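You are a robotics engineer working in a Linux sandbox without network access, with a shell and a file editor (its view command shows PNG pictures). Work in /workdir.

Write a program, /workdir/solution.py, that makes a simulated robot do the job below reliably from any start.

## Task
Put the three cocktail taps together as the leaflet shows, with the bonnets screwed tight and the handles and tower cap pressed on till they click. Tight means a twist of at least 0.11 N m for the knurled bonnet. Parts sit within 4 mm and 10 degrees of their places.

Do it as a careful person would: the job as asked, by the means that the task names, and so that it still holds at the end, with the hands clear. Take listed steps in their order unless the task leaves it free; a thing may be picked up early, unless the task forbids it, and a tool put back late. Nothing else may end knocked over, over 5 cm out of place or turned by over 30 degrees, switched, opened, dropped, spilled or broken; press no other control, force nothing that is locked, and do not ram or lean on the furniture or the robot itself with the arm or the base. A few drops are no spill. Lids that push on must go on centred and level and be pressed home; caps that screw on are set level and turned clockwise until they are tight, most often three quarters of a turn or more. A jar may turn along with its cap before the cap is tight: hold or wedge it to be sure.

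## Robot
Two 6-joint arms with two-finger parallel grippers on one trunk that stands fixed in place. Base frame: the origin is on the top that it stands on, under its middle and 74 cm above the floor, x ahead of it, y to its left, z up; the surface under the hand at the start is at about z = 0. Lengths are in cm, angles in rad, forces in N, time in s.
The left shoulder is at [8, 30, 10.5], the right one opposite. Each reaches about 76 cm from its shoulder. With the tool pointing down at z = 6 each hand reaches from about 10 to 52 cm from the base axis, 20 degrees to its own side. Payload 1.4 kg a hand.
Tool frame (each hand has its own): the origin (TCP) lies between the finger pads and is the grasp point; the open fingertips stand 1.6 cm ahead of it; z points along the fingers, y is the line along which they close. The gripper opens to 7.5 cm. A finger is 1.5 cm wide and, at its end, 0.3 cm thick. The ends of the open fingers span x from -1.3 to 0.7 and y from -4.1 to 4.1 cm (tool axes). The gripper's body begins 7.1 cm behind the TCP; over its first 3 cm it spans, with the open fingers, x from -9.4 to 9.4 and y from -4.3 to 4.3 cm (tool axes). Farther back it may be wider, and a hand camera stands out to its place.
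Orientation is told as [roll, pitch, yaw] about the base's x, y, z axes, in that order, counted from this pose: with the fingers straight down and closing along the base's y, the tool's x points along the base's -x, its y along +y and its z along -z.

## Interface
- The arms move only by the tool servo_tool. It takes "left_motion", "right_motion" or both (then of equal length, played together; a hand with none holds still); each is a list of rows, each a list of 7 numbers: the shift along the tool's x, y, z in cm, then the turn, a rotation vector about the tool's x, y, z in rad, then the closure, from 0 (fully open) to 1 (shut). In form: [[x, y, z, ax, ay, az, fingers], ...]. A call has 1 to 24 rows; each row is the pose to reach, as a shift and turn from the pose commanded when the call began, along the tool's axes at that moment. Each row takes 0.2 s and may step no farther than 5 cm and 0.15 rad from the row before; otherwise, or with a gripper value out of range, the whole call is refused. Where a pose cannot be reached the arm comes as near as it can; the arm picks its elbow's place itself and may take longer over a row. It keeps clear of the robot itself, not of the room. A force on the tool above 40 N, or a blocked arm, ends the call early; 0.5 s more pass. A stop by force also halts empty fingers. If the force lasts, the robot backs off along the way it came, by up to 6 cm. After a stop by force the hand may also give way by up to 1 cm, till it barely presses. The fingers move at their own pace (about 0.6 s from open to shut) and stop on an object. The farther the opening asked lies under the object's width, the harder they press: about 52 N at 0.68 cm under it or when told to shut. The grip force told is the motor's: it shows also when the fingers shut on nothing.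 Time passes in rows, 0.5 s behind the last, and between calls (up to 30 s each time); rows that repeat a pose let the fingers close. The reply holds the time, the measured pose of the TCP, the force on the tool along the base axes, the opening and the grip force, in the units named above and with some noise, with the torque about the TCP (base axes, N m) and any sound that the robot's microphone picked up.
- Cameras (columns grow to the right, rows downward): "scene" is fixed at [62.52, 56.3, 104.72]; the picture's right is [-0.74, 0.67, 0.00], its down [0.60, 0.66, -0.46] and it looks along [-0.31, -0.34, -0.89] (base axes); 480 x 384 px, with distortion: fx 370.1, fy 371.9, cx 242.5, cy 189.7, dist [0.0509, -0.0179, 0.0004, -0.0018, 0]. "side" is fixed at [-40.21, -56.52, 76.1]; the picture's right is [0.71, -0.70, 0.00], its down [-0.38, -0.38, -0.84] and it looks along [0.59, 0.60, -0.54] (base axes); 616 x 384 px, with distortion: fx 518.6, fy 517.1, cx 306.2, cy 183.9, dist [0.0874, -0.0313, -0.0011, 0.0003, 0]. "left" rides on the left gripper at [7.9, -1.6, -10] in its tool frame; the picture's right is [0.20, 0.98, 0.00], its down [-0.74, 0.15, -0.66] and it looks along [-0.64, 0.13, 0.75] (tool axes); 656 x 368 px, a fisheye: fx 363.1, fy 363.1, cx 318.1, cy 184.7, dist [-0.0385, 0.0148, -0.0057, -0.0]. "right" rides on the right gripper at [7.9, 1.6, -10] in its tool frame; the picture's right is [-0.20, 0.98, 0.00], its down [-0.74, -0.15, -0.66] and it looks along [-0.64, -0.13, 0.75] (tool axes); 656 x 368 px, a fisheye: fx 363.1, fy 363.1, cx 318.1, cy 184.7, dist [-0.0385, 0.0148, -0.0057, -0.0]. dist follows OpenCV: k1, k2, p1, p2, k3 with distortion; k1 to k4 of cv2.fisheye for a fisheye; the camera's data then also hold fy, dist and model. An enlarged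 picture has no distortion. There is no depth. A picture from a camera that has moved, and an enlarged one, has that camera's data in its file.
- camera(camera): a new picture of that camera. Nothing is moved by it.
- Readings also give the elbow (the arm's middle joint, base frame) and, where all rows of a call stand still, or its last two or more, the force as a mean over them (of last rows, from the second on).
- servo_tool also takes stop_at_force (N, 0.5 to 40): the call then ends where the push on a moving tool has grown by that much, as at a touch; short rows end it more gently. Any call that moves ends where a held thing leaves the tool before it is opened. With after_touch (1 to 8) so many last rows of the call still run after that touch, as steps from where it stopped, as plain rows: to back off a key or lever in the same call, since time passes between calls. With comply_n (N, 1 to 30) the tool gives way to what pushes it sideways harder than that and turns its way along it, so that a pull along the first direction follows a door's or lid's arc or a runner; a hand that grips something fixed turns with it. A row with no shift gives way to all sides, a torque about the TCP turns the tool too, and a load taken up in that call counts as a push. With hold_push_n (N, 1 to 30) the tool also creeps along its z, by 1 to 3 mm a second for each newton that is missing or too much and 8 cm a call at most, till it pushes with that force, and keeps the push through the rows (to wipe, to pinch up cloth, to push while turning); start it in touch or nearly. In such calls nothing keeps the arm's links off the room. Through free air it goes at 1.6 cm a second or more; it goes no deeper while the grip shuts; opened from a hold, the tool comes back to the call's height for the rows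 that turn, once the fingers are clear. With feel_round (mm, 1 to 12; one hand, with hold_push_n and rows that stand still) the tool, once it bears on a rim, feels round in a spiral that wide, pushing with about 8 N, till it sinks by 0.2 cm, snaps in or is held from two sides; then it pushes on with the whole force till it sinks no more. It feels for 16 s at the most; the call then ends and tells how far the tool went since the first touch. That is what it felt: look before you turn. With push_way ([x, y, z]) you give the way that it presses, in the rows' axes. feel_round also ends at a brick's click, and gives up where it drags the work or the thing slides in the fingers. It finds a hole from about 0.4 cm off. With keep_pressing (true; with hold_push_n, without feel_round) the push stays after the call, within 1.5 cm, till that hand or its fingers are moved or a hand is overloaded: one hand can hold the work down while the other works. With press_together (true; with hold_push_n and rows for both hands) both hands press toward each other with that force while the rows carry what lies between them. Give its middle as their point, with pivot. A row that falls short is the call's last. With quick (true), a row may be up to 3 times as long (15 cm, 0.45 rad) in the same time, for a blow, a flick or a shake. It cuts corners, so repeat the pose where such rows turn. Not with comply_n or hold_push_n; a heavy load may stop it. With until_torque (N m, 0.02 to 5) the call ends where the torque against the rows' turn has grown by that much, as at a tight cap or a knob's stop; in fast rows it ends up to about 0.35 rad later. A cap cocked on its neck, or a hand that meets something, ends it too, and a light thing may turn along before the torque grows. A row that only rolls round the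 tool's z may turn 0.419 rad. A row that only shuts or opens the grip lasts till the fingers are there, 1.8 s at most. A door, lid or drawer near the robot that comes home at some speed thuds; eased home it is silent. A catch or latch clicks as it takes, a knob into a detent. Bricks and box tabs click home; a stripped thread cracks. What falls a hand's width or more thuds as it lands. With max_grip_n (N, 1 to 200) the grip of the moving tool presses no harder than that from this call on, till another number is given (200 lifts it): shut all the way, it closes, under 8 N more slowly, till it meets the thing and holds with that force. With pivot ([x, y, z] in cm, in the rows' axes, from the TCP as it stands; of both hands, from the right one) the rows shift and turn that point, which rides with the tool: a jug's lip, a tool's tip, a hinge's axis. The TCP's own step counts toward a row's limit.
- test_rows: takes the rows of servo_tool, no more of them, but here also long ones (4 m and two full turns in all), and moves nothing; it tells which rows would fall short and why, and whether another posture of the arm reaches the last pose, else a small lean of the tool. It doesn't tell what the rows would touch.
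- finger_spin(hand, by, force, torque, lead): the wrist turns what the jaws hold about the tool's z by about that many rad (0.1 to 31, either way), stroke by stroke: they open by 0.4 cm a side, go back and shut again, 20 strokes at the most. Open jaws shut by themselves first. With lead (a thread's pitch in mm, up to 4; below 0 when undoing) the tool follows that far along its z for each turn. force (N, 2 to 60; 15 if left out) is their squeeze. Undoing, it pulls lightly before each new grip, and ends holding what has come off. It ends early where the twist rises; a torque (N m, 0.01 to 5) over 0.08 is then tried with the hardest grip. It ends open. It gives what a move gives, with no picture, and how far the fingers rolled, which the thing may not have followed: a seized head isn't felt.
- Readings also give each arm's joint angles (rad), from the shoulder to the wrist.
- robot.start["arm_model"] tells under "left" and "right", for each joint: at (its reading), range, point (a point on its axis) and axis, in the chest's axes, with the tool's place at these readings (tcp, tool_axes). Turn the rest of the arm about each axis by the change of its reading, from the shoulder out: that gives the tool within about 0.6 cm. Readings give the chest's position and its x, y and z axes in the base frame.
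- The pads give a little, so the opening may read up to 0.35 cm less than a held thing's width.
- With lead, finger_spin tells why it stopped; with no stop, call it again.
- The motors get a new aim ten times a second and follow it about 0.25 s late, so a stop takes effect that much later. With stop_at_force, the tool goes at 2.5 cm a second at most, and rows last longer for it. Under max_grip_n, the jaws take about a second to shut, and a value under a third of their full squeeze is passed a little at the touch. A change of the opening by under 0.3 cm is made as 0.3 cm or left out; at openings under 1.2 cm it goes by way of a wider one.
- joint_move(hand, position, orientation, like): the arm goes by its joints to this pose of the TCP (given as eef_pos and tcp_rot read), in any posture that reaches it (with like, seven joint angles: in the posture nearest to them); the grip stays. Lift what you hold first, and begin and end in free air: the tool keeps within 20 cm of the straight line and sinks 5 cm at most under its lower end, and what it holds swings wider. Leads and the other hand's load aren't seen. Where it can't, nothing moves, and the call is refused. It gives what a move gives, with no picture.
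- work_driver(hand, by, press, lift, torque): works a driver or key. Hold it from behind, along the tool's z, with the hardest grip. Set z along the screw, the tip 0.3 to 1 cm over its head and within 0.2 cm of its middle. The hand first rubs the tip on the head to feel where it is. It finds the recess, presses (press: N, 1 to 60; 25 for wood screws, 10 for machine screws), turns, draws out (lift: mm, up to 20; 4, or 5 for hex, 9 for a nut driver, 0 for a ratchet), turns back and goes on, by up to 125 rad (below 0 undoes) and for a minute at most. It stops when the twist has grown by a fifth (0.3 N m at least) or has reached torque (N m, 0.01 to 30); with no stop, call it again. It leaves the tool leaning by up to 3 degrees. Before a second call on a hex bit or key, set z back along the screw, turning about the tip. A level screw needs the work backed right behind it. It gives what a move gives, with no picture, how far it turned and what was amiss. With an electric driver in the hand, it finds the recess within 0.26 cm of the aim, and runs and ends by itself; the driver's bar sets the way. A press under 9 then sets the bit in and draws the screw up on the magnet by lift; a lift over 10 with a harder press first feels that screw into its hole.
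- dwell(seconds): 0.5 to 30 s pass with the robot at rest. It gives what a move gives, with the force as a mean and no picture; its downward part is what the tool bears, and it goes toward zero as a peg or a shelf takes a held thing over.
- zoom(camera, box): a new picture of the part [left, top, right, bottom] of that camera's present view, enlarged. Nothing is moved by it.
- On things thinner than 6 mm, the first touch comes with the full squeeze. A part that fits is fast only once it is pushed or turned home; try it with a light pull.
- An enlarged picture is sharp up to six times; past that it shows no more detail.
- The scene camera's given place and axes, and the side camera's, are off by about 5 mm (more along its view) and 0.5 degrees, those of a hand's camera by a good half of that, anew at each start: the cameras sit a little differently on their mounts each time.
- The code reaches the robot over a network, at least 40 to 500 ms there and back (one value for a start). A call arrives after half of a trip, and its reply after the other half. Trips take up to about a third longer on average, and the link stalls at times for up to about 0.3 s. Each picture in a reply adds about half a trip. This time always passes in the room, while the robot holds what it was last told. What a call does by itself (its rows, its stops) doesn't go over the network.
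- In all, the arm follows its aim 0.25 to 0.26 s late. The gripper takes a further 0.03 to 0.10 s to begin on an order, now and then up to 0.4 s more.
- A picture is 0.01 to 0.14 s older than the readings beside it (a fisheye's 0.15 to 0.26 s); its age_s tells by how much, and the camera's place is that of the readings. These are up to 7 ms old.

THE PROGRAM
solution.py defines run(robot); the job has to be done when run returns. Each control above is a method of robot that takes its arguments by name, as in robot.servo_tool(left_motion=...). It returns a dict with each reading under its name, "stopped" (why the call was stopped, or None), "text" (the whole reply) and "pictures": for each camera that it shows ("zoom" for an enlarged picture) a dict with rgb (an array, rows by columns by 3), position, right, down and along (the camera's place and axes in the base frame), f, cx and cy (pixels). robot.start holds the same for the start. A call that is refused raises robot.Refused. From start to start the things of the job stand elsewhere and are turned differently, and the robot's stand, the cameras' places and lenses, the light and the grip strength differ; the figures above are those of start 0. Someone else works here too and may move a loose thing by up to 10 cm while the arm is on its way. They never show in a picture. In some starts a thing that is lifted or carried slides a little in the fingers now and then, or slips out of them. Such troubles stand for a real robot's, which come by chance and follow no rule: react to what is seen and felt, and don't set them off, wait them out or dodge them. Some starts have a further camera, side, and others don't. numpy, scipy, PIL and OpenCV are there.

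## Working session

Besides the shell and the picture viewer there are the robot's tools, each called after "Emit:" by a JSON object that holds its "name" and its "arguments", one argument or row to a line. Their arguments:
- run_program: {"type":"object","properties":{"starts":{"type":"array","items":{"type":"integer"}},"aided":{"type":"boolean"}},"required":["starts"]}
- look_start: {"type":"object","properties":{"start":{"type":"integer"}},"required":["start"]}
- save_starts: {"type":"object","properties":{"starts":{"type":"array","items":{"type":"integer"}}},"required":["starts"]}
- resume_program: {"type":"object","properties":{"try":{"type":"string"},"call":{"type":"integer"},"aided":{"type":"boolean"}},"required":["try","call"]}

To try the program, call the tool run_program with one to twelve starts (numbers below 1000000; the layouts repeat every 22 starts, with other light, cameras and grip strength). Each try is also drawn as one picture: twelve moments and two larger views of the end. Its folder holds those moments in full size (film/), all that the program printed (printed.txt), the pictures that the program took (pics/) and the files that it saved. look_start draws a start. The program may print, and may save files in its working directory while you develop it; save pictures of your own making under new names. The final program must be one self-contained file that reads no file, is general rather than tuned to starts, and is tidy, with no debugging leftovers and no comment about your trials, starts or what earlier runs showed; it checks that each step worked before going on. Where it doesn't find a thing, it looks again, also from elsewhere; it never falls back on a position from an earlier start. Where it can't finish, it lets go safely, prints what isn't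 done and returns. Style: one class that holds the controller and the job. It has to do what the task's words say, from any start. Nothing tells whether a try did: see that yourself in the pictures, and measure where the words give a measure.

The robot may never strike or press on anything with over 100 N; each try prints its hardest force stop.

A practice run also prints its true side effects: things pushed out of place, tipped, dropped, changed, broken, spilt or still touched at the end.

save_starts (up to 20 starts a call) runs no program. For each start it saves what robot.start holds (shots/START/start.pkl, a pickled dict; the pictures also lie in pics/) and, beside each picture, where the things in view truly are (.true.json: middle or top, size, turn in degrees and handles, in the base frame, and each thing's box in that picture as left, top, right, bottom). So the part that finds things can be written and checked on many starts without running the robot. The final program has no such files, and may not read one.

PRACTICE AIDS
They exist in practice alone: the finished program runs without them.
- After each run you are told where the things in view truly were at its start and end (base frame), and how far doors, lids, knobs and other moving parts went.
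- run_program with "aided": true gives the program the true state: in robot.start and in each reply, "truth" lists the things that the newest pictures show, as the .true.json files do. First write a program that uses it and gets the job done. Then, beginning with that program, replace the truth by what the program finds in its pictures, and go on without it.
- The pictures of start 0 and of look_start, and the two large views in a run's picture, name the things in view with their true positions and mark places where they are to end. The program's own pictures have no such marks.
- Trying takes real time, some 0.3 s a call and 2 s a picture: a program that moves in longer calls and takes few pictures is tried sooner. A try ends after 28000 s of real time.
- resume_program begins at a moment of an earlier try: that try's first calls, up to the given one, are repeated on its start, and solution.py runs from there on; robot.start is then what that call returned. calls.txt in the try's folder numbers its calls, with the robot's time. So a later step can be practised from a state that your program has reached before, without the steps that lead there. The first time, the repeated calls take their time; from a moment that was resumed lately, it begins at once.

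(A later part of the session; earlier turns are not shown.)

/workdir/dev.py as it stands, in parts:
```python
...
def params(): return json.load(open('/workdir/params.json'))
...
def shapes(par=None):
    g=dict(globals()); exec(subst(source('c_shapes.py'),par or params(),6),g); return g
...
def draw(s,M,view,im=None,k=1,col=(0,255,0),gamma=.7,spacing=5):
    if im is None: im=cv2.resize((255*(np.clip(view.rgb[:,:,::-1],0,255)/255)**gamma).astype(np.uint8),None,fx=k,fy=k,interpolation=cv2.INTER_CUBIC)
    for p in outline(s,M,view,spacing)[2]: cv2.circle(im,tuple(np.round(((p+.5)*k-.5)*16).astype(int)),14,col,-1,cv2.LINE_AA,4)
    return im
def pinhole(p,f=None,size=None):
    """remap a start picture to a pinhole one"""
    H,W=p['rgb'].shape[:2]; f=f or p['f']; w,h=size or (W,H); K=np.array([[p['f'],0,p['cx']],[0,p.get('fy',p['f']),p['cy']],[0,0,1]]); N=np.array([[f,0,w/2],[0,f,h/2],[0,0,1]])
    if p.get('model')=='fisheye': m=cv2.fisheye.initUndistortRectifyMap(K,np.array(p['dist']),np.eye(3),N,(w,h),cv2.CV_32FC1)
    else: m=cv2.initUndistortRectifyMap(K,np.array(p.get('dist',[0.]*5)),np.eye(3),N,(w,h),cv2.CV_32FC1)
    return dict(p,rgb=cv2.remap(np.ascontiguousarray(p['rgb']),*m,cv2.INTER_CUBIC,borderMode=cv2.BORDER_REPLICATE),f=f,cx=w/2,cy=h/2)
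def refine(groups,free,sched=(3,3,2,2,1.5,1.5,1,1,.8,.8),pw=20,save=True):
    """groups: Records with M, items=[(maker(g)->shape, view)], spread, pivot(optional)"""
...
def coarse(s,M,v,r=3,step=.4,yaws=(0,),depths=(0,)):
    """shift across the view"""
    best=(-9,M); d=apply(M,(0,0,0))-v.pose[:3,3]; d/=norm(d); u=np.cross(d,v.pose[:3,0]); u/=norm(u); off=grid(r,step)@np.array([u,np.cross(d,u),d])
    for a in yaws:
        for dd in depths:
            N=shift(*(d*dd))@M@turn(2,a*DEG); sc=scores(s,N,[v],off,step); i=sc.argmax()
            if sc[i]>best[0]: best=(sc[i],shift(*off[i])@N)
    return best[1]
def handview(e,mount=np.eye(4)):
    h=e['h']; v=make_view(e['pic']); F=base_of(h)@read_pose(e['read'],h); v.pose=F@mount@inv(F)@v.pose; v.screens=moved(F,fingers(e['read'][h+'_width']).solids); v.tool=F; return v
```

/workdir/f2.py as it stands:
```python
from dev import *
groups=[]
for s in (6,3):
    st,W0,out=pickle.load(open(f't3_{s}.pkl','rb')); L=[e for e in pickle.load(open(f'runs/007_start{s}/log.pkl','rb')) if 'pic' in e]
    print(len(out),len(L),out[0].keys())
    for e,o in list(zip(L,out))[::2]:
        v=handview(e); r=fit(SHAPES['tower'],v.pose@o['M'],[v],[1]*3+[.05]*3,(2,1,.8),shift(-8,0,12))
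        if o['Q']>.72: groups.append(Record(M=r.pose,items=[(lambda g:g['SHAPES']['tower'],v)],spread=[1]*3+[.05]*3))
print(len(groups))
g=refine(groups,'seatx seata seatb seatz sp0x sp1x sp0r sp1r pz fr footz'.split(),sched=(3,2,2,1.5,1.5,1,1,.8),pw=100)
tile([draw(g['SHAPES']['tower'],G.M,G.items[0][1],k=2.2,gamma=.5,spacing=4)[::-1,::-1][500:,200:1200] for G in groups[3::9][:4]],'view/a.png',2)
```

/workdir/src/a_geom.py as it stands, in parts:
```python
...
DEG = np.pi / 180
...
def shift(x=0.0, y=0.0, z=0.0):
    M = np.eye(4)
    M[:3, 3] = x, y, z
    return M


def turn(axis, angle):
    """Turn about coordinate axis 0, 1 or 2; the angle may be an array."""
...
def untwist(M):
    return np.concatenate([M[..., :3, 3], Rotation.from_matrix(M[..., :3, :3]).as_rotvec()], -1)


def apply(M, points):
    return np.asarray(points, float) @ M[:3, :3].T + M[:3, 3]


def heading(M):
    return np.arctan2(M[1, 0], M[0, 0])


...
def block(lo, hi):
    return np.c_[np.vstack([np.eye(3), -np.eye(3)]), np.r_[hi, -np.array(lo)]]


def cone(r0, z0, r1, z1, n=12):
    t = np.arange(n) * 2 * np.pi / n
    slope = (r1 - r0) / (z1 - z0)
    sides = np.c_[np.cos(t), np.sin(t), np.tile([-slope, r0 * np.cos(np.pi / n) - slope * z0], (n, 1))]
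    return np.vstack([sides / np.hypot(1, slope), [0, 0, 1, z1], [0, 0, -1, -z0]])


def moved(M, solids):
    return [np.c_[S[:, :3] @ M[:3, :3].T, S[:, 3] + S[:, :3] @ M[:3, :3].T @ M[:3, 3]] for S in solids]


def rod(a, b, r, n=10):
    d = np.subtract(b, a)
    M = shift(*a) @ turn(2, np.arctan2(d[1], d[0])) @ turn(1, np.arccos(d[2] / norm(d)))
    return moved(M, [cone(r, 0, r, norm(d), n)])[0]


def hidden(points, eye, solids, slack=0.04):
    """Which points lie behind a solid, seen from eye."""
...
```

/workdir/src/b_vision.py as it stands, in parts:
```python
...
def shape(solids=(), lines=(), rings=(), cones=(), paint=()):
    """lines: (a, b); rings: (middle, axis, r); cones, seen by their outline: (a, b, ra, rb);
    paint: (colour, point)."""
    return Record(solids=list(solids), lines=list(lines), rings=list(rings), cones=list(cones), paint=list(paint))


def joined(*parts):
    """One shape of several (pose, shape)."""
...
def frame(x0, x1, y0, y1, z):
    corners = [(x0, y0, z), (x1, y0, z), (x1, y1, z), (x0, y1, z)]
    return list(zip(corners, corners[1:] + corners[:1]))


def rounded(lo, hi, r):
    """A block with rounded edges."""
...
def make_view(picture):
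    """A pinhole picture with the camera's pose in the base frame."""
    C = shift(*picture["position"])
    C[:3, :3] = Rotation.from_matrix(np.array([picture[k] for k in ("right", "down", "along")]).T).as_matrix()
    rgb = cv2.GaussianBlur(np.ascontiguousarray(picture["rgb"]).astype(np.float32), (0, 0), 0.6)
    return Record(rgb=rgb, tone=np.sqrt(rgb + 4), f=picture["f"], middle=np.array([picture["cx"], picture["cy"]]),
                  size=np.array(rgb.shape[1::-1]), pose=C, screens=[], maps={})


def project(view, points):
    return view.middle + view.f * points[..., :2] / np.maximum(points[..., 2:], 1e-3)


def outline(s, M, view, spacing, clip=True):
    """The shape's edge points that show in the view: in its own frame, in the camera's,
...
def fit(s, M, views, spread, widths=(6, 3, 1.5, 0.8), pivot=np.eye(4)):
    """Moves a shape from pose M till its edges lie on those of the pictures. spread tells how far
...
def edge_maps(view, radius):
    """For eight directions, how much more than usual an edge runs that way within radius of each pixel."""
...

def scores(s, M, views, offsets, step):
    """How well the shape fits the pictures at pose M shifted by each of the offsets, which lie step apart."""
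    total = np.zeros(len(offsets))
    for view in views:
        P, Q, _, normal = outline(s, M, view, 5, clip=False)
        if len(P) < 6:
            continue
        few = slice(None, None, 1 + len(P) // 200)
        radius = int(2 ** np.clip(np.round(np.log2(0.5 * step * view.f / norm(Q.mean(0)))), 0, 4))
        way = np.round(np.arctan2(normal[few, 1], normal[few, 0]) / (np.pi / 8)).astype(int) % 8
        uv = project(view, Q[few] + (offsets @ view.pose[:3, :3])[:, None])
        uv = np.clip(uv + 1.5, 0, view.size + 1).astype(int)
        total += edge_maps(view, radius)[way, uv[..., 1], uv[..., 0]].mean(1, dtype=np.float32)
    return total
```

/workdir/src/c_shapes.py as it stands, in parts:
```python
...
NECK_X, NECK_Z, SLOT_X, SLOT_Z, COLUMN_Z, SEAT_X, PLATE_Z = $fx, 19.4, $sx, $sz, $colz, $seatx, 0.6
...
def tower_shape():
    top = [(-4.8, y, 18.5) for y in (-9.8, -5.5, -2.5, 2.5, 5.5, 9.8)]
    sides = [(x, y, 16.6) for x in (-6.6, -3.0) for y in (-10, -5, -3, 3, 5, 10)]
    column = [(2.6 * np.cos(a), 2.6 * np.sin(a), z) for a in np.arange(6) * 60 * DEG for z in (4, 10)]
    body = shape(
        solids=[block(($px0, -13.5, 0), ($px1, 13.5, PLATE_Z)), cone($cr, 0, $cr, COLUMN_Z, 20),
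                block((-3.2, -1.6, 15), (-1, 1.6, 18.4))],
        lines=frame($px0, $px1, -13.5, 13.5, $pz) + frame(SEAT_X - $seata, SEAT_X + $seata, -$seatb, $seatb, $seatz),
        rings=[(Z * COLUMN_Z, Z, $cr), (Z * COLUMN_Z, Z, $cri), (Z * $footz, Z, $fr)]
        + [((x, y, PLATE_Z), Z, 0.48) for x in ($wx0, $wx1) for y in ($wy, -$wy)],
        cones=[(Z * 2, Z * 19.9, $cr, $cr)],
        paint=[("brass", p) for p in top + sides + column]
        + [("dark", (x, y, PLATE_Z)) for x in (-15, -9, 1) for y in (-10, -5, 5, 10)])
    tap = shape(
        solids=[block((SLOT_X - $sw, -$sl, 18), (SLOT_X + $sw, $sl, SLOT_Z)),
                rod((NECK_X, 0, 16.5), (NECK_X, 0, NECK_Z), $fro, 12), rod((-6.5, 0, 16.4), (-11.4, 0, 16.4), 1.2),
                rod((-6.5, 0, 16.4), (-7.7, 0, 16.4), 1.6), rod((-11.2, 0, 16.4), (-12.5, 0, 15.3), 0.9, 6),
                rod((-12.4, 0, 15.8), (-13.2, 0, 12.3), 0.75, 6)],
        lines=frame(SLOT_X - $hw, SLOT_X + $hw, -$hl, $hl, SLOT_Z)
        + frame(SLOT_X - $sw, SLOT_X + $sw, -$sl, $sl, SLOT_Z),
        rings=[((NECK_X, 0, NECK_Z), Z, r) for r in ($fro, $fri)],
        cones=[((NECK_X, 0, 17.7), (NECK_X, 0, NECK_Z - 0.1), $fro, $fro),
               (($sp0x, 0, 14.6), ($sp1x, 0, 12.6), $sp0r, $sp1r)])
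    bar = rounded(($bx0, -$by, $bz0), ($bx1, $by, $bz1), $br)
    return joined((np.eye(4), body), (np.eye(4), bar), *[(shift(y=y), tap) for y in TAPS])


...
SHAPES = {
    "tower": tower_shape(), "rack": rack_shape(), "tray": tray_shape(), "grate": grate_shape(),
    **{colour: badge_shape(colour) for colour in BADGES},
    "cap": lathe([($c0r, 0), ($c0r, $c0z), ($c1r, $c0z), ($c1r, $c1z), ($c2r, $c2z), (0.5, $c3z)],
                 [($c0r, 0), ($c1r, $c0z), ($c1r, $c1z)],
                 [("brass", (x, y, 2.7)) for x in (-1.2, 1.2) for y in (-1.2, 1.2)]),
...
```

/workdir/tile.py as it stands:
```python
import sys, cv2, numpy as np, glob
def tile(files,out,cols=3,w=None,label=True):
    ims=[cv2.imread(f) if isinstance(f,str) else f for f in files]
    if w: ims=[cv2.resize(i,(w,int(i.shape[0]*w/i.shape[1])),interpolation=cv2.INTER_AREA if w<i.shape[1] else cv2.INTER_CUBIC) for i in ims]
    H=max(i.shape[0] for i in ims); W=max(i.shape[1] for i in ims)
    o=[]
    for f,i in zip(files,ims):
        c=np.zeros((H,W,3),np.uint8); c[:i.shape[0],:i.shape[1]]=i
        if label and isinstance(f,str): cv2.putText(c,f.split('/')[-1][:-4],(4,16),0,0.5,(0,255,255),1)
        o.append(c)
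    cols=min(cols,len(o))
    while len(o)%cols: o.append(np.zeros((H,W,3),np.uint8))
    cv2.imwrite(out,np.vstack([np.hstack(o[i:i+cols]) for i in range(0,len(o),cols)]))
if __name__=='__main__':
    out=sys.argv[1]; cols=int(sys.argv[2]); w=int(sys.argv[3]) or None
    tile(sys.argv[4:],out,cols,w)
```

View /workdir/view/a.png

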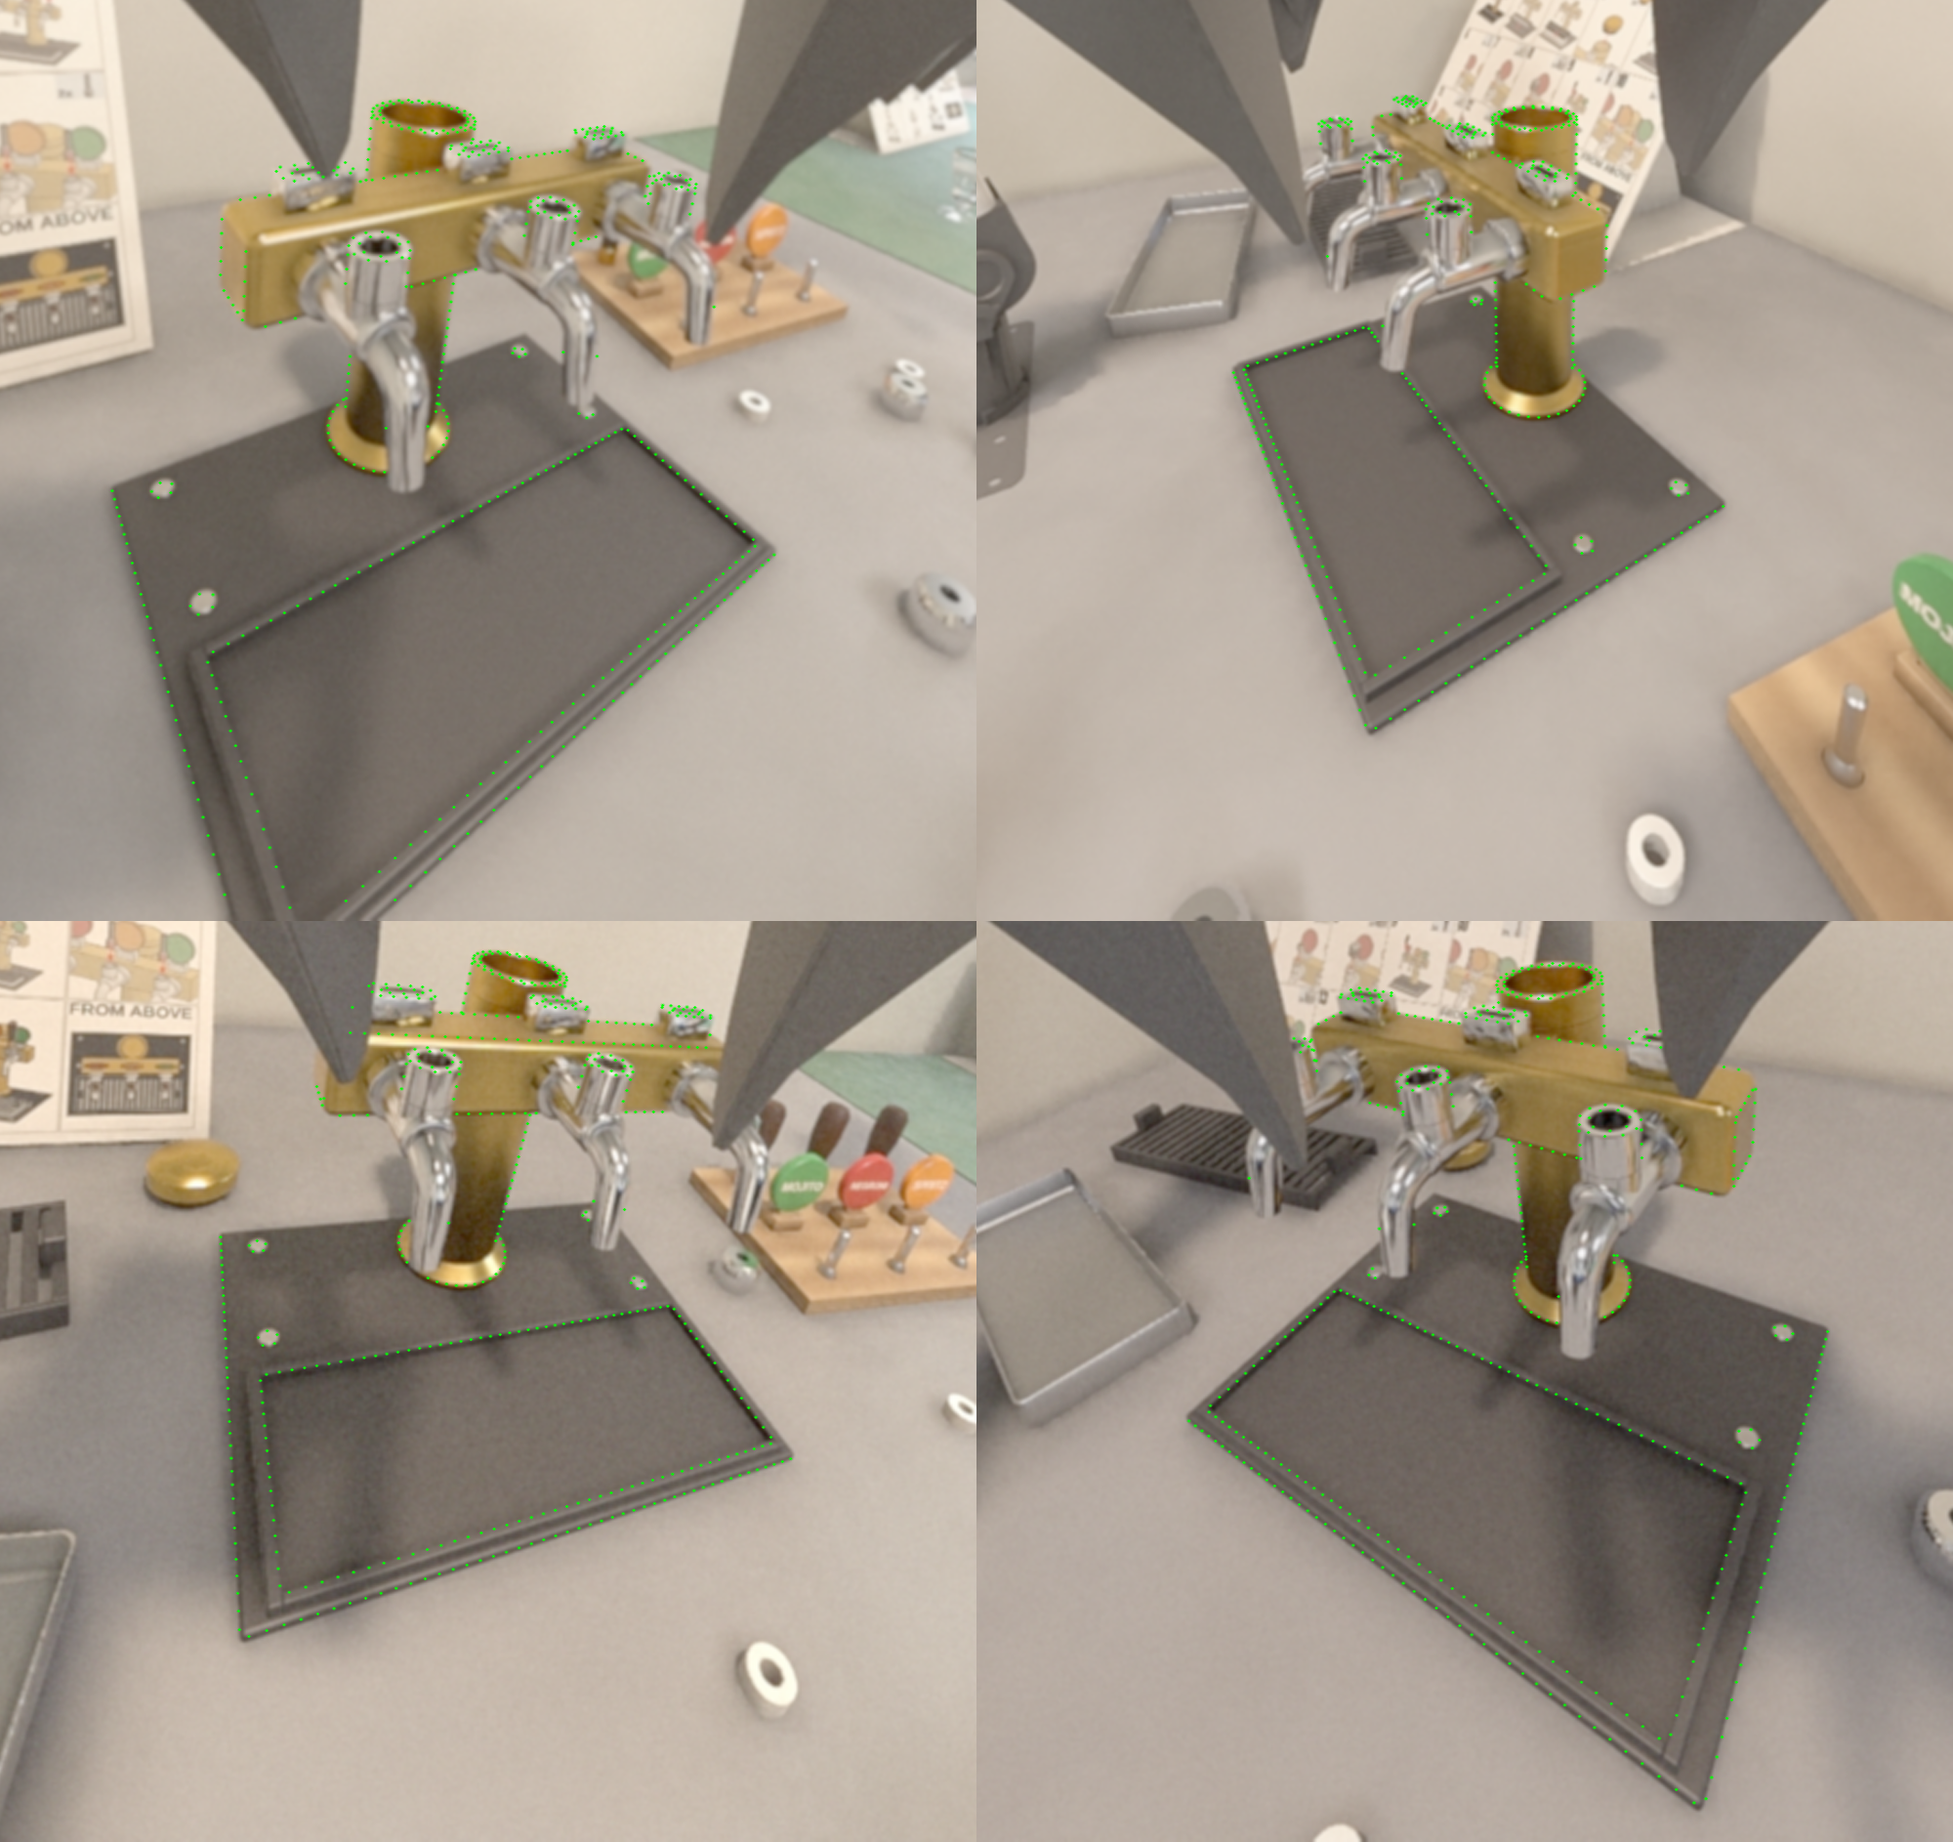

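```bash
cd /workdir; python3 - <<'EOF'
s=open('src/c_shapes.py').read()
s=s.replace("solids=[block(($px0, -13.5, 0), ($px1, 13.5, PLATE_Z)), cone($cr, 0, $cr, COLUMN_Z, 20),\n                block((-3.2, -1.6, 15), (-1, 1.6, 18.4))],","solids=[cone($cr, 0, $cr, COLUMN_Z, 20), block((-3.2, -1.6, 15), (-1, 1.6, 18.4))],")
s=s.replace("lines=frame($px0, $px1, -13.5, 13.5, $pz) + frame(SEAT_X","lines=frame(SEAT_X")
s=s.replace("rod((-12.4, 0, 15.8), (-13.2, 0, 12.3), 0.75, 6)],","rod((-12.6, 0, 15.6), (-13.07, 0, 12.3), 0.55, 8)],")
s=s.replace("    return joined((np.eye(4), body), (np.eye(4), bar),","    plate = rounded(($px0, -$py, $pz0), ($px1, $py, PLATE_Z), $pr)\n    return joined(*[(np.eye(4), s) for s in (body, bar, plate)],")
s=s.replace("(($sp0x, 0, 14.6), ($sp1x, 0, 12.6), $sp0r, $sp1r)","(($sp0x, 0, 14.4), ($sp1x, 0, 12.6), $sp0r, $sp0r)")
open('src/c_shapes.py','w').write(s)
from dev import setp
EOF
python3 - <<'EOF'
import json
p=json.load(open('/workdir/params.json')); p.update(pz0=0.,pr=.15,sp0r=.58,sp0x=-12.78); json.dump(p,open('/workdir/params.json','w'))
EOF
sed -i "s/'seatx seata.*footz'/'seatx seata seatb seatz sp0x sp1x sp0r pz0 px0 px1 py pr fr footz wx0 wx1 wy'/" f2.py; python3 f2.py | tail -3
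cat > f3.py <<'EOF'
from dev import *
L=pickle.load(open('runs/008_start6/log.pkl','rb')); TR=L[0]['start']['truth']
def tp(i,z=0,dy=90): t=TR[i]; return shift(*t['centre'][:2],z)@turn(2,(t['yaw']+dy)*DEG)
def loaded(g):
    S=g['SHAPES']; P=[(np.eye(4),S['rack'])]; p=g.get('_p') or params()
    for c,y in g['RACK_ROW'].items(): P+=[(shift(0,y,1.4),S[c]),(shift(-5.2,y,.5),S['lever']),(shift(5.2,y,1.4),S['handle'])]
    return joined(*P)
g=shapes(); G={}
for i in range(1,18):
    e=L[i]; v=handview(e); k=e['tag']
    if k in('rack','lever','badge'): mk=loaded; M=tp(2)
    else: mk=lambda g,k=k:g['SHAPES'][k]; M={'bush':tp(10),'bonnet':tp(14),'cap':tp(11),'grate':tp(1),'tray':tp(0)}[k]
    M=coarse(mk(g),M,v,3,.25 if v.f>1000 else .4,(-4,0,4) if v.f<1000 else (0,),(-1,-.5,0,.5,1))
    r=fit(mk(g),M,[v],[.5]*3+[.04]*3,(10,6,4,3,2,1.5) if v.f>1000 else (5,3,2,1.5)); G[i]=Record(M=r.pose,items=[(mk,v)],spread=[.5]*3+[.04]*3); print(i,k,round(r.match,2),untwist(r.pose))
g=refine([G[i] for i in range(1,8)],'dr dt dz rx0 rx1 ry rx2 rx3 ry2 l1r l2z l2r l3z l4z l3r h0r h0z h1r h2r h3r h3z h4r h4z h5r'.split(),sched=(6,5,4,4,3,3,2,2,1.5,1.5,1,1),pw=100)
g=refine([G[i] for i in range(8,18)],'trayc trayd trayz gh gta gtb gtz gty c0r c0z c1z c2r c2z uz ur2 uz0 uh nz nr2 nh'.split(),sched=(8,6,5,4,4,3,3,2,2,1.5,1.5,1,1),pw=100)
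tile([draw(G[i].items[0][0](g),G[i].M,G[i].items[0][1],gamma=.6)[::-1,::-1] for i in (1,3,6,9,10,11,13,15,16)],'view/a.png',3)
EOF
time python3 f3.py
```

```text
{'seatx': -12.229, 'seata': 4.828, 'seatb': 12.187, 'seatz': 1.224, 'sp0x': -12.646, 'sp1x': -13.027, 'sp0r': 0.507, 'pz0': 0.08, 'px0': -17.276, 'px1': 3.704, 'py': 13.537, 'pr': 0.26, 'fr': 3.443, 'footz': 1.056, 'wx0': -4.722, 'wx1': 2.151, 'wy': 11.545}
[0.81 0.79 0.81 0.79 0.8  0.8  0.8  0.82 0.82 0.83 0.83 0.82 0.8  0.8  0.82 0.83 0.81 0.81 0.83 0.83 0.83 0.83 0.82 0.84 0.83 0.83 0.83 0.82 0.83 0.82 0.83 0.83 0.82 0.81 0.81 0.83 0.83
 0.82 0.81 0.82]
1 rack 0.72 [ 40.364 -21.076  -0.049   0.05    0.004  -0.215]
2 rack 0.71 [ 40.081 -21.33   -0.032   0.029   0.009  -0.227]
3 rack 0.71 [ 40.198 -21.346   0.072   0.039   0.022  -0.211]
4 rack 0.71 [ 40.366 -21.022   0.037   0.029   0.004  -0.222]
5 rack 0.73 [ 40.476 -20.981  -0.295   0.049  -0.01   -0.217]
6 lever 0.78 [ 40.288 -21.442  -0.114   0.066   0.012  -0.199]
7 badge 0.77 [ 40.314 -21.434  -0.113   0.067   0.011  -0.198]
8 bush 0.8 [ 24.439 -26.752   0.094   0.024   0.007   0.175]
9 bush 0.79 [ 24.4   -26.666   0.193   0.042  -0.006   0.175]
10 bonnet 0.58 [ 16.489 -24.126  -0.134   0.      0.018  -0.105]
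11 cap 0.73 [48.587 35.756  0.209 -0.014 -0.035  0.209]
12 grate 0.72 [37.291 42.069 -1.105  0.047 -0.015 -0.103]
13 grate 0.71 [37.792 42.128 -0.572 -0.005 -0.047 -0.114]
14 grate 0.76 [37.92  41.997 -0.647  0.019 -0.037 -0.102]
15 grate 0.67 [37.959 43.504 -0.552  0.028  0.004 -0.113]
16 tray 0.8 [22.32  43.534 -0.117  0.003 -0.093 -0.305]
17 tray 0.83 [22.443 43.862  0.065 -0.047 -0.078 -0.29 ]
{'dr': 2.494, 'dt': 0.309, 'dz': 4.019, 'rx0': 7.503, 'rx1': 7.609, 'ry': 10.534, 'rx2': 7.416, 'rx3': 7.5, 'ry2': 10.525, 'l1r': 0.655, 'l2z': 1.189, 'l2r': 0.403, 'l3z': 1.555, 'l4z': 4.484, 'l3r': 0.277, 'h0r': 0.855, 'h0z': 1.727, 'h1r': 0.708, 'h2r': 1.006, 'h3r': 1.177, 'h3z': 5.097, 'h4r': 1.189, 'h4z': 7.339, 'h5r': 0.855}
[0.77 0.78 0.77 0.79 0.78 0.77 0.76]
{'trayc': 4.498, 'trayd': 11.482, 'trayz': 0.75, 'gh': 1.731, 'gta': 1.247, 'gtb': 0.593, 'gtz': 3.245, 'gty': 10.834, 'c0r': 2.223, 'c0z': 0.847, 'c1z': 1.955, 'c2r': 1.798, 'c2z': 2.591, 'uz': 1.0, 'ur2': 0.946, 'uz0': 0.1, 'uh': 0.441, 'nz': 1.714, 'nr2': 1.106, 'nh': 0.468}
[0.84 0.83 0.58 0.75 0.6  0.68 0.76 0.64 0.82 0.82]Traceback (most recent call last):
  File "<stdin>", line 8, in <module>
  File "/workdir/dev.py", line 10, in <module>
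    exec(subst(source('c_shapes.py'),params()))
         ~~~~~^^^^^^^^^^^^^^^^^^^^^^^^^^^^^^^^
  File "/workdir/dev.py", line 5, in subst
    def subst(src,par,nd=3): return re.sub(r'\$(\w+)',lambda m:repr(round(float(par[m.group(1)]),nd)),src)
                                    ~~~~~~^^^^^^^^^^^^^^^^^^^^^^^^^^^^^^^^^^^^^^^^^^^^^^^^^^^^^^^^^^^^^^^^
    return _compile(pattern, flags).sub(repl, string, count)
           ~~~~~~~~~~~~~~~~~~~~~~~~~~~~^^^^^^^^^^^^^^^^^^^^^
  File "/workdir/dev.py", line 5, in <lambda>
    def subst(src,par,nd=3): return re.sub(r'\$(\w+)',lambda m:repr(round(float(par[m.group(1)]),nd)),src)
                                                                                ~~~^^^^^^^^^^^^
KeyError: 'pz0'

real	0m19.473s
user	0m27.051s
sys	0m0.755s
```

View /workdir/view/a.png

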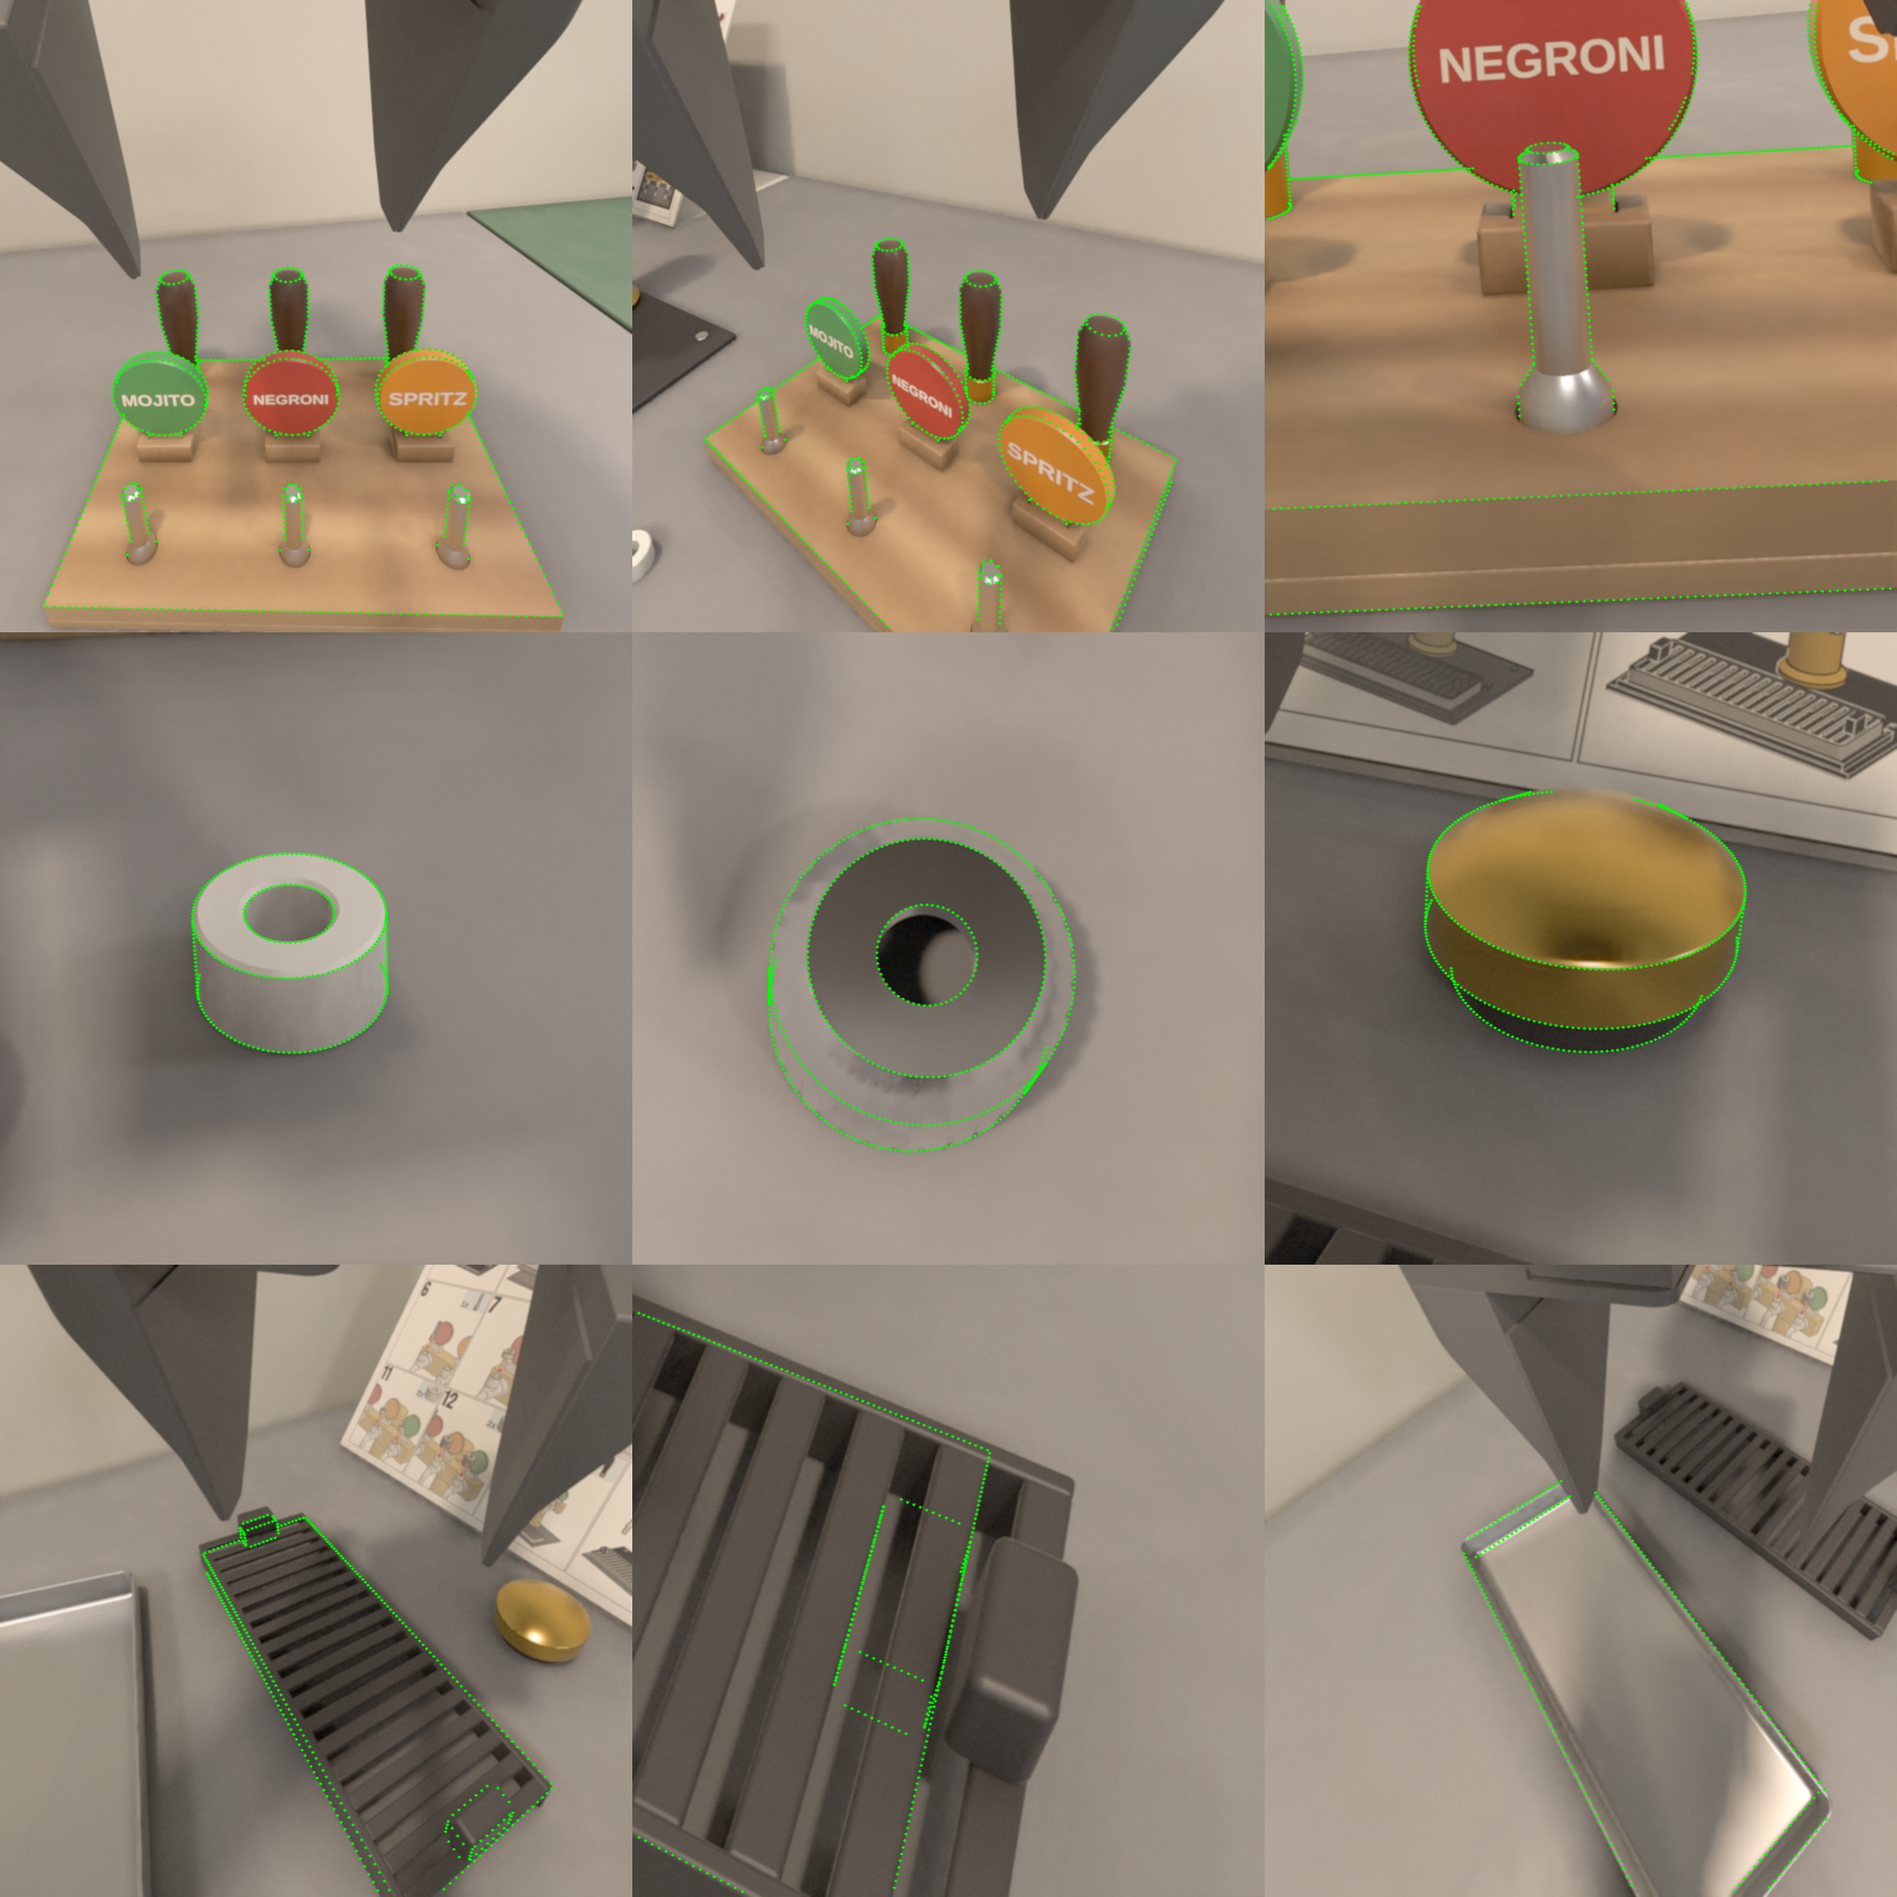

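```bash
cd /workdir; python3 - <<'EOF'
import json
p=json.load(open('/workdir/params.json')); p.update(trayc=4.3,trayd=11.8,trayz=.15,gh=1.8,gta=1.3,gtb=.6,gtz=3.2,gty=10.8,seatx=-12.1,seata=4.68,uz=.95,ur2=.9,uz0=.06,pz0=0,rx1=7.5,rx0=7.5,ry=10.5,ry2=10.5,rx2=7.5); json.dump(p,open('/workdir/params.json','w'))
s=open('src/b_vision.py').read()
i=s.index('def scores(')
s=s[:i]+'''def colour_map(view, colour):
    """How much each pixel looks like the colour, from 0 to 1."""
    if "hues" not in view.maps:
        rgb = view.rgb + 6
        light = rgb.sum(2)
        grey = np.median((rgb / light[..., None])[::4, ::4].reshape(-1, 3), 0)
        r, g, b = np.moveaxis(rgb / np.clip(grey, (0.32, 0.32, 0.26), (0.41, 0.345, 0.35)), 2, 0)
        small = cv2.resize(light / 3, None, fx=0.125, fy=0.125, interpolation=cv2.INTER_AREA)
        around = cv2.resize(cv2.medianBlur(small.clip(0, 255).astype(np.uint8), 41), light.shape[::-1]) + 1.0
        view.maps["hues"] = (r - b) / (r + b), (r - g) / (r + g), light / 3 / around
    if colour not in view.maps:
        warm, red, bright = view.maps["hues"]

        def rise(v, lo, hi):
            return np.clip((v - lo) / (hi - lo), 0, 1)

        view.maps[colour] = np.pad({
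            "brass": lambda: rise(warm, 0.12, 0.3) * rise(red, 0.24, 0.16) * rise(red, -0.04, 0.02),
            "wood": lambda: rise(warm, 0.08, 0.18) * rise(red, 0.02, 0.07) * rise(red, 0.3, 0.22),
            "red": lambda: rise(red, 0.3, 0.4),
            "orange": lambda: rise(warm, 0.3, 0.45) * rise(red, 0.1, 0.16) * rise(red, 0.4, 0.32),
            "green": lambda: rise(red, -0.12, -0.22),
            "dark": lambda: rise(bright, 0.85, 0.6) * rise(warm, 0.25, 0.15),
            "white": lambda: rise(bright, 1.15, 1.4) * rise(warm, 0.2, 0.1)}[colour](), 1)
    return view.maps[colour]


def pixels(view, points, offsets):
    """Rows and columns, in a map with a border, of camera points shifted by each of the offsets."""
    uv = project(view, points + (offsets @ view.pose[:3, :3])[:, None])
    uv = np.clip(uv + 1.5, 0, view.size + 1).astype(int)
    return uv[..., 1], uv[..., 0]


def painted(s, M, view, offsets=np.zeros((1, 3))):
    """How well the picture has the shape's colours at pose M shifted by each of the offsets."""
    if not s.paint:
        return np.zeros(len(offsets))
    colours, P = (np.array(v) for v in zip(*s.paint))
    N = inv(view.pose) @ M
    shown = ~hidden(P, inv(N)[:3, 3], s.solids + moved(inv(M), view.screens), 0.25)
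    kinds = set(colours[shown])
    return sum((colour_map(view, c)[pixels(view, apply(N, P[shown & (colours == c)]), offsets)].mean(1)
                for c in kinds), np.zeros(len(offsets))) / max(len(kinds), 1)


def scores(s, M, views, offsets, step):
    """How well the shape fits the pictures at pose M shifted by each of the offsets, which lie step apart."""
    total = np.zeros(len(offsets))
    for view in views:
        P, Q, _, normal = outline(s, M, view, 5, clip=False)
        if len(P) < 6:
            continue
        few = slice(None, None, 1 + len(P) // 200)
        radius = int(2 ** np.clip(np.round(np.log2(0.5 * step * view.f / norm(Q.mean(0)))), 0, 4))
        way = np.round(np.arctan2(normal[few, 1], normal[few, 0]) / (np.pi / 8)).astype(int) % 8
        total += edge_maps(view, radius)[(way, *pixels(view, Q[few], offsets))].mean(1, dtype=np.float32)
        total += 0.3 * painted(s, M, view, offsets)
    return total


def square(half, step):
    steps = np.arange(-round(half / step), round(half / step) + 1) * step
    return np.array([(x, y, 0.0) for x in steps for y in steps])


def search(s, poses, views, half, step, count=1, apart=3.0):
    """The best places of a shape, shifted level by up to half from any of the poses: (score, pose)."""
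    offsets = square(half, step)
    table = np.array([scores(s, M, views, offsets, step) for M in poses])
    places = np.array([M[:3, 3] + offsets for M in poses])
    found = []
    for _ in range(count):
        i, j = np.unravel_index(table.argmax(), table.shape)
        found.append((table[i, j], shift(*offsets[j]) @ poses[i]))
        table[norm(places - places[i, j], axis=2) < apart] = -9
    return found
'''
open('src/b_vision.py','w').write(s)
EOF
cat > f4.py <<'EOF'
from dev import *
S=SHAPES['tower']; out={}; ims=[]
for s in range(20):
    st=pickle.load(open(f'shots/{s}/start.pkl','rb')); t=time.time()
    V=[make_view(pinhole(st['pictures'][k])) for k in('scene','side') if k in st['pictures']]
    c=search(S,[shift(x,y)@turn(2,a*DEG) for x in(25,55) for y in (-30,0,30) for a in range(0,360,12)],V,15,1.5,4,6)
    res=[]
    for sc,M in c:
        sc2,M=search(S,[M@turn(2,a*DEG) for a in range(-9,10,3)],V,2.5,.5)[0]
        R=[fit(S,M,[v],[1,1,.7,.01,.01,.03],(3,2,1,.8)) for v in V]; res.append((sc,sc2,R))
    res.sort(key=lambda r:-r[1]); R=res[0][2]; out[s]=R[0].pose
    print(s,[(round(a,2),round(b,2)) for a,b,_ in res],[(round(r.match,2),r.pose[:3,3].round(1),round(heading(r.pose)/DEG,1)) for r in R],round(time.time()-t,1))
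pickle.dump(out,open('towers.pkl','wb'))
EOF
time python3 f4.py | sed 's/np.float64//g;s/np.float32//g;s/array//g'
```

```text
0 [((1.05), (1.1)), ((0.71), (0.65)), ((0.58), (0.55)), ((0.62), (0.55))] [((0.69), ([40. , 10.9, -0.1]), (0.2)), ((0.8), ([39.4, 11. ,  0.1]), (-0.1))] 2.2
1 [((1.45), (1.44)), ((0.92), (0.81)), ((0.73), (0.77)), ((0.78), (0.73))] [((0.82), ([39.4, 10.5,  0.4]), (0.3)), ((0.81), ([39.4, 10.6,  0.4]), (0.0))] 2.2
2 [((1.24), (1.36)), ((0.82), (0.87)), ((0.86), (0.82)), ((0.79), (0.81))] [((0.82), ([39.3, -9.8, -0.2]), (-0.2)), ((0.76), ([40. , -9.8, -0.4]), (-0.0))] 2.1
3 [((0.78), (0.84)), ((0.63), (0.61)), ((0.67), (0.57)), ((0.55), (0.51))] [((0.56), ([38.6,  9.9, -0.4]), (0.1)), ((0.7), ([39.6, 10.1,  0.4]), (-0.2))] 2.1
4 [((0.99), (1.01)), ((0.68), (0.78)), ((0.65), (0.71)), ((0.7), (0.64))] [((0.71), ([38.7, 10.1,  0.2]), (0.0)), ((0.69), ([38.3, 10.6,  0. ]), (0.1))] 2.0
5 [((1.45), (1.43)), ((0.93), (0.91)), ((0.76), (0.8)), ((0.73), (0.72))] [((0.78), ([39.6, 10.4, -0.1]), (-0.1)), ((0.82), ([39.6, 10.8, -0.2]), (0.3))] 2.1
6 [((1.08), (1.06)), ((0.7), (0.77)), ((0.63), (0.65)), ((0.71), (0.63))] [((0.76), ([38.7, 11.7, -0.8]), (0.1)), ((0.69), ([39.1, 10.5,  0.2]), (-0.7))] 1.9
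7 [((1.14), (1.09)), ((0.68), (0.69)), ((0.7), (0.63)), ((0.7), (0.58))] [((0.58), ([38.9, 10.4, -0.2]), (0.0)), ((0.78), ([39.6, 10.7, -0.4]), (0.4))] 2.2
8 [((1.09), (1.06)), ((0.74), (0.77)), ((0.73), (0.71)), ((0.68), (0.65))] [((0.75), ([39.3, 10.7, -0. ]), (0.2)), ((0.67), ([40. , 10.1, -0. ]), (-0.4))] 2.0
9 [((1.16), (1.13)), ((0.7), (0.94)), ((0.7), (0.69)), ((0.62), (0.52))] [((0.82), ([49.6, -9.8,  0.1]), (-90.2)), ((0.79), ([51.4, -8.8, -0.1]), (-90.3))] 2.1
10 [((1.27), (1.31)), ((0.77), (0.86)), ((0.77), (0.77)), ((0.8), (0.7))] [((0.8), ([39. , -9.8,  0. ]), (-0.4)), ((0.81), ([39.4, -8.8,  0.1]), (0.2))] 2.2
11 [((0.99), (0.94)), ((0.6), (0.64)), ((0.66), (0.58)), ((0.61), (0.56))] [((0.56), ([38.8,  9.3, -0. ]), (0.6)), ((0.77), ([39.9, 11.2, -0.4]), (0.1))] 2.1
12 [((1.35), (1.35)), ((0.87), (0.89)), ((0.76), (0.73)), ((0.73), (0.73))] [((0.81), ([40. , 10.5, -0.6]), (0.4)), ((0.78), ([39.5,  9.9, -0.1]), (-0.0))] 2.0
13 [((1.21), (1.19)), ((0.84), (0.76)), ((0.64), (0.66)), ((0.58), (0.58))] [((0.77), ([38.9,  0.1, -0.5]), (0.1)), ((0.78), ([40. ,  1.3, -0.4]), (-0.0))] 2.1
14 [((0.81), (0.84)), ((0.67), (0.78)), ((0.63), (0.69)), ((0.62), (0.56))] [((0.77), ([39.3,  8.3, -1. ]), (0.1)), ((0.66), ([39.1, 11. , -0.3]), (0.1))] 2.1
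15 [((1.23), (1.32)), ((0.93), (0.93)), ((0.65), (0.77)), ((0.66), (0.71))] [((0.77), ([40.1, 10.6, -0.4]), (0.2)), ((0.79), ([39.2, 10.6, -0.3]), (-0.2))] 2.0
16 [((1.03), (1.04)), ((0.76), (0.69)), ((0.66), (0.66)), ((0.64), (0.58))] [((0.79), ([50.9, -9.1,  0.2]), (-89.8)), ((0.75), ([50.6, -9.7, -0.2]), (-90.1))] 1.9
17 [((1.37), (1.33)), ((0.84), (0.86)), ((0.82), (0.78)), ((0.74), (0.78))] [((0.83), ([39.4,  0.3, -0.5]), (-0.0)), ((0.78), ([39.7, -0.3, -0.1]), (-0.2))] 2.2
18 [((1.22), (1.21)), ((0.75), (0.73)), ((0.73), (0.69)), ((0.72), (0.68))] [((0.83), ([40. , 10.8, -0.4]), (-0.3)), ((0.65), ([40.1, 10.8, -0.4]), (0.4))] 2.2
19 [((0.99), (1.01)), ((0.72), (0.78)), ((0.71), (0.7)), ((0.63), (0.6))] [((0.72), ([40.1, 11.3, -0.4]), (0.1)), ((0.68), ([39.6, 12.1, -0.6]), (0.7))] 1.9
real	0m41.968s
user	0m46.956s
sys	0m0.522s
```

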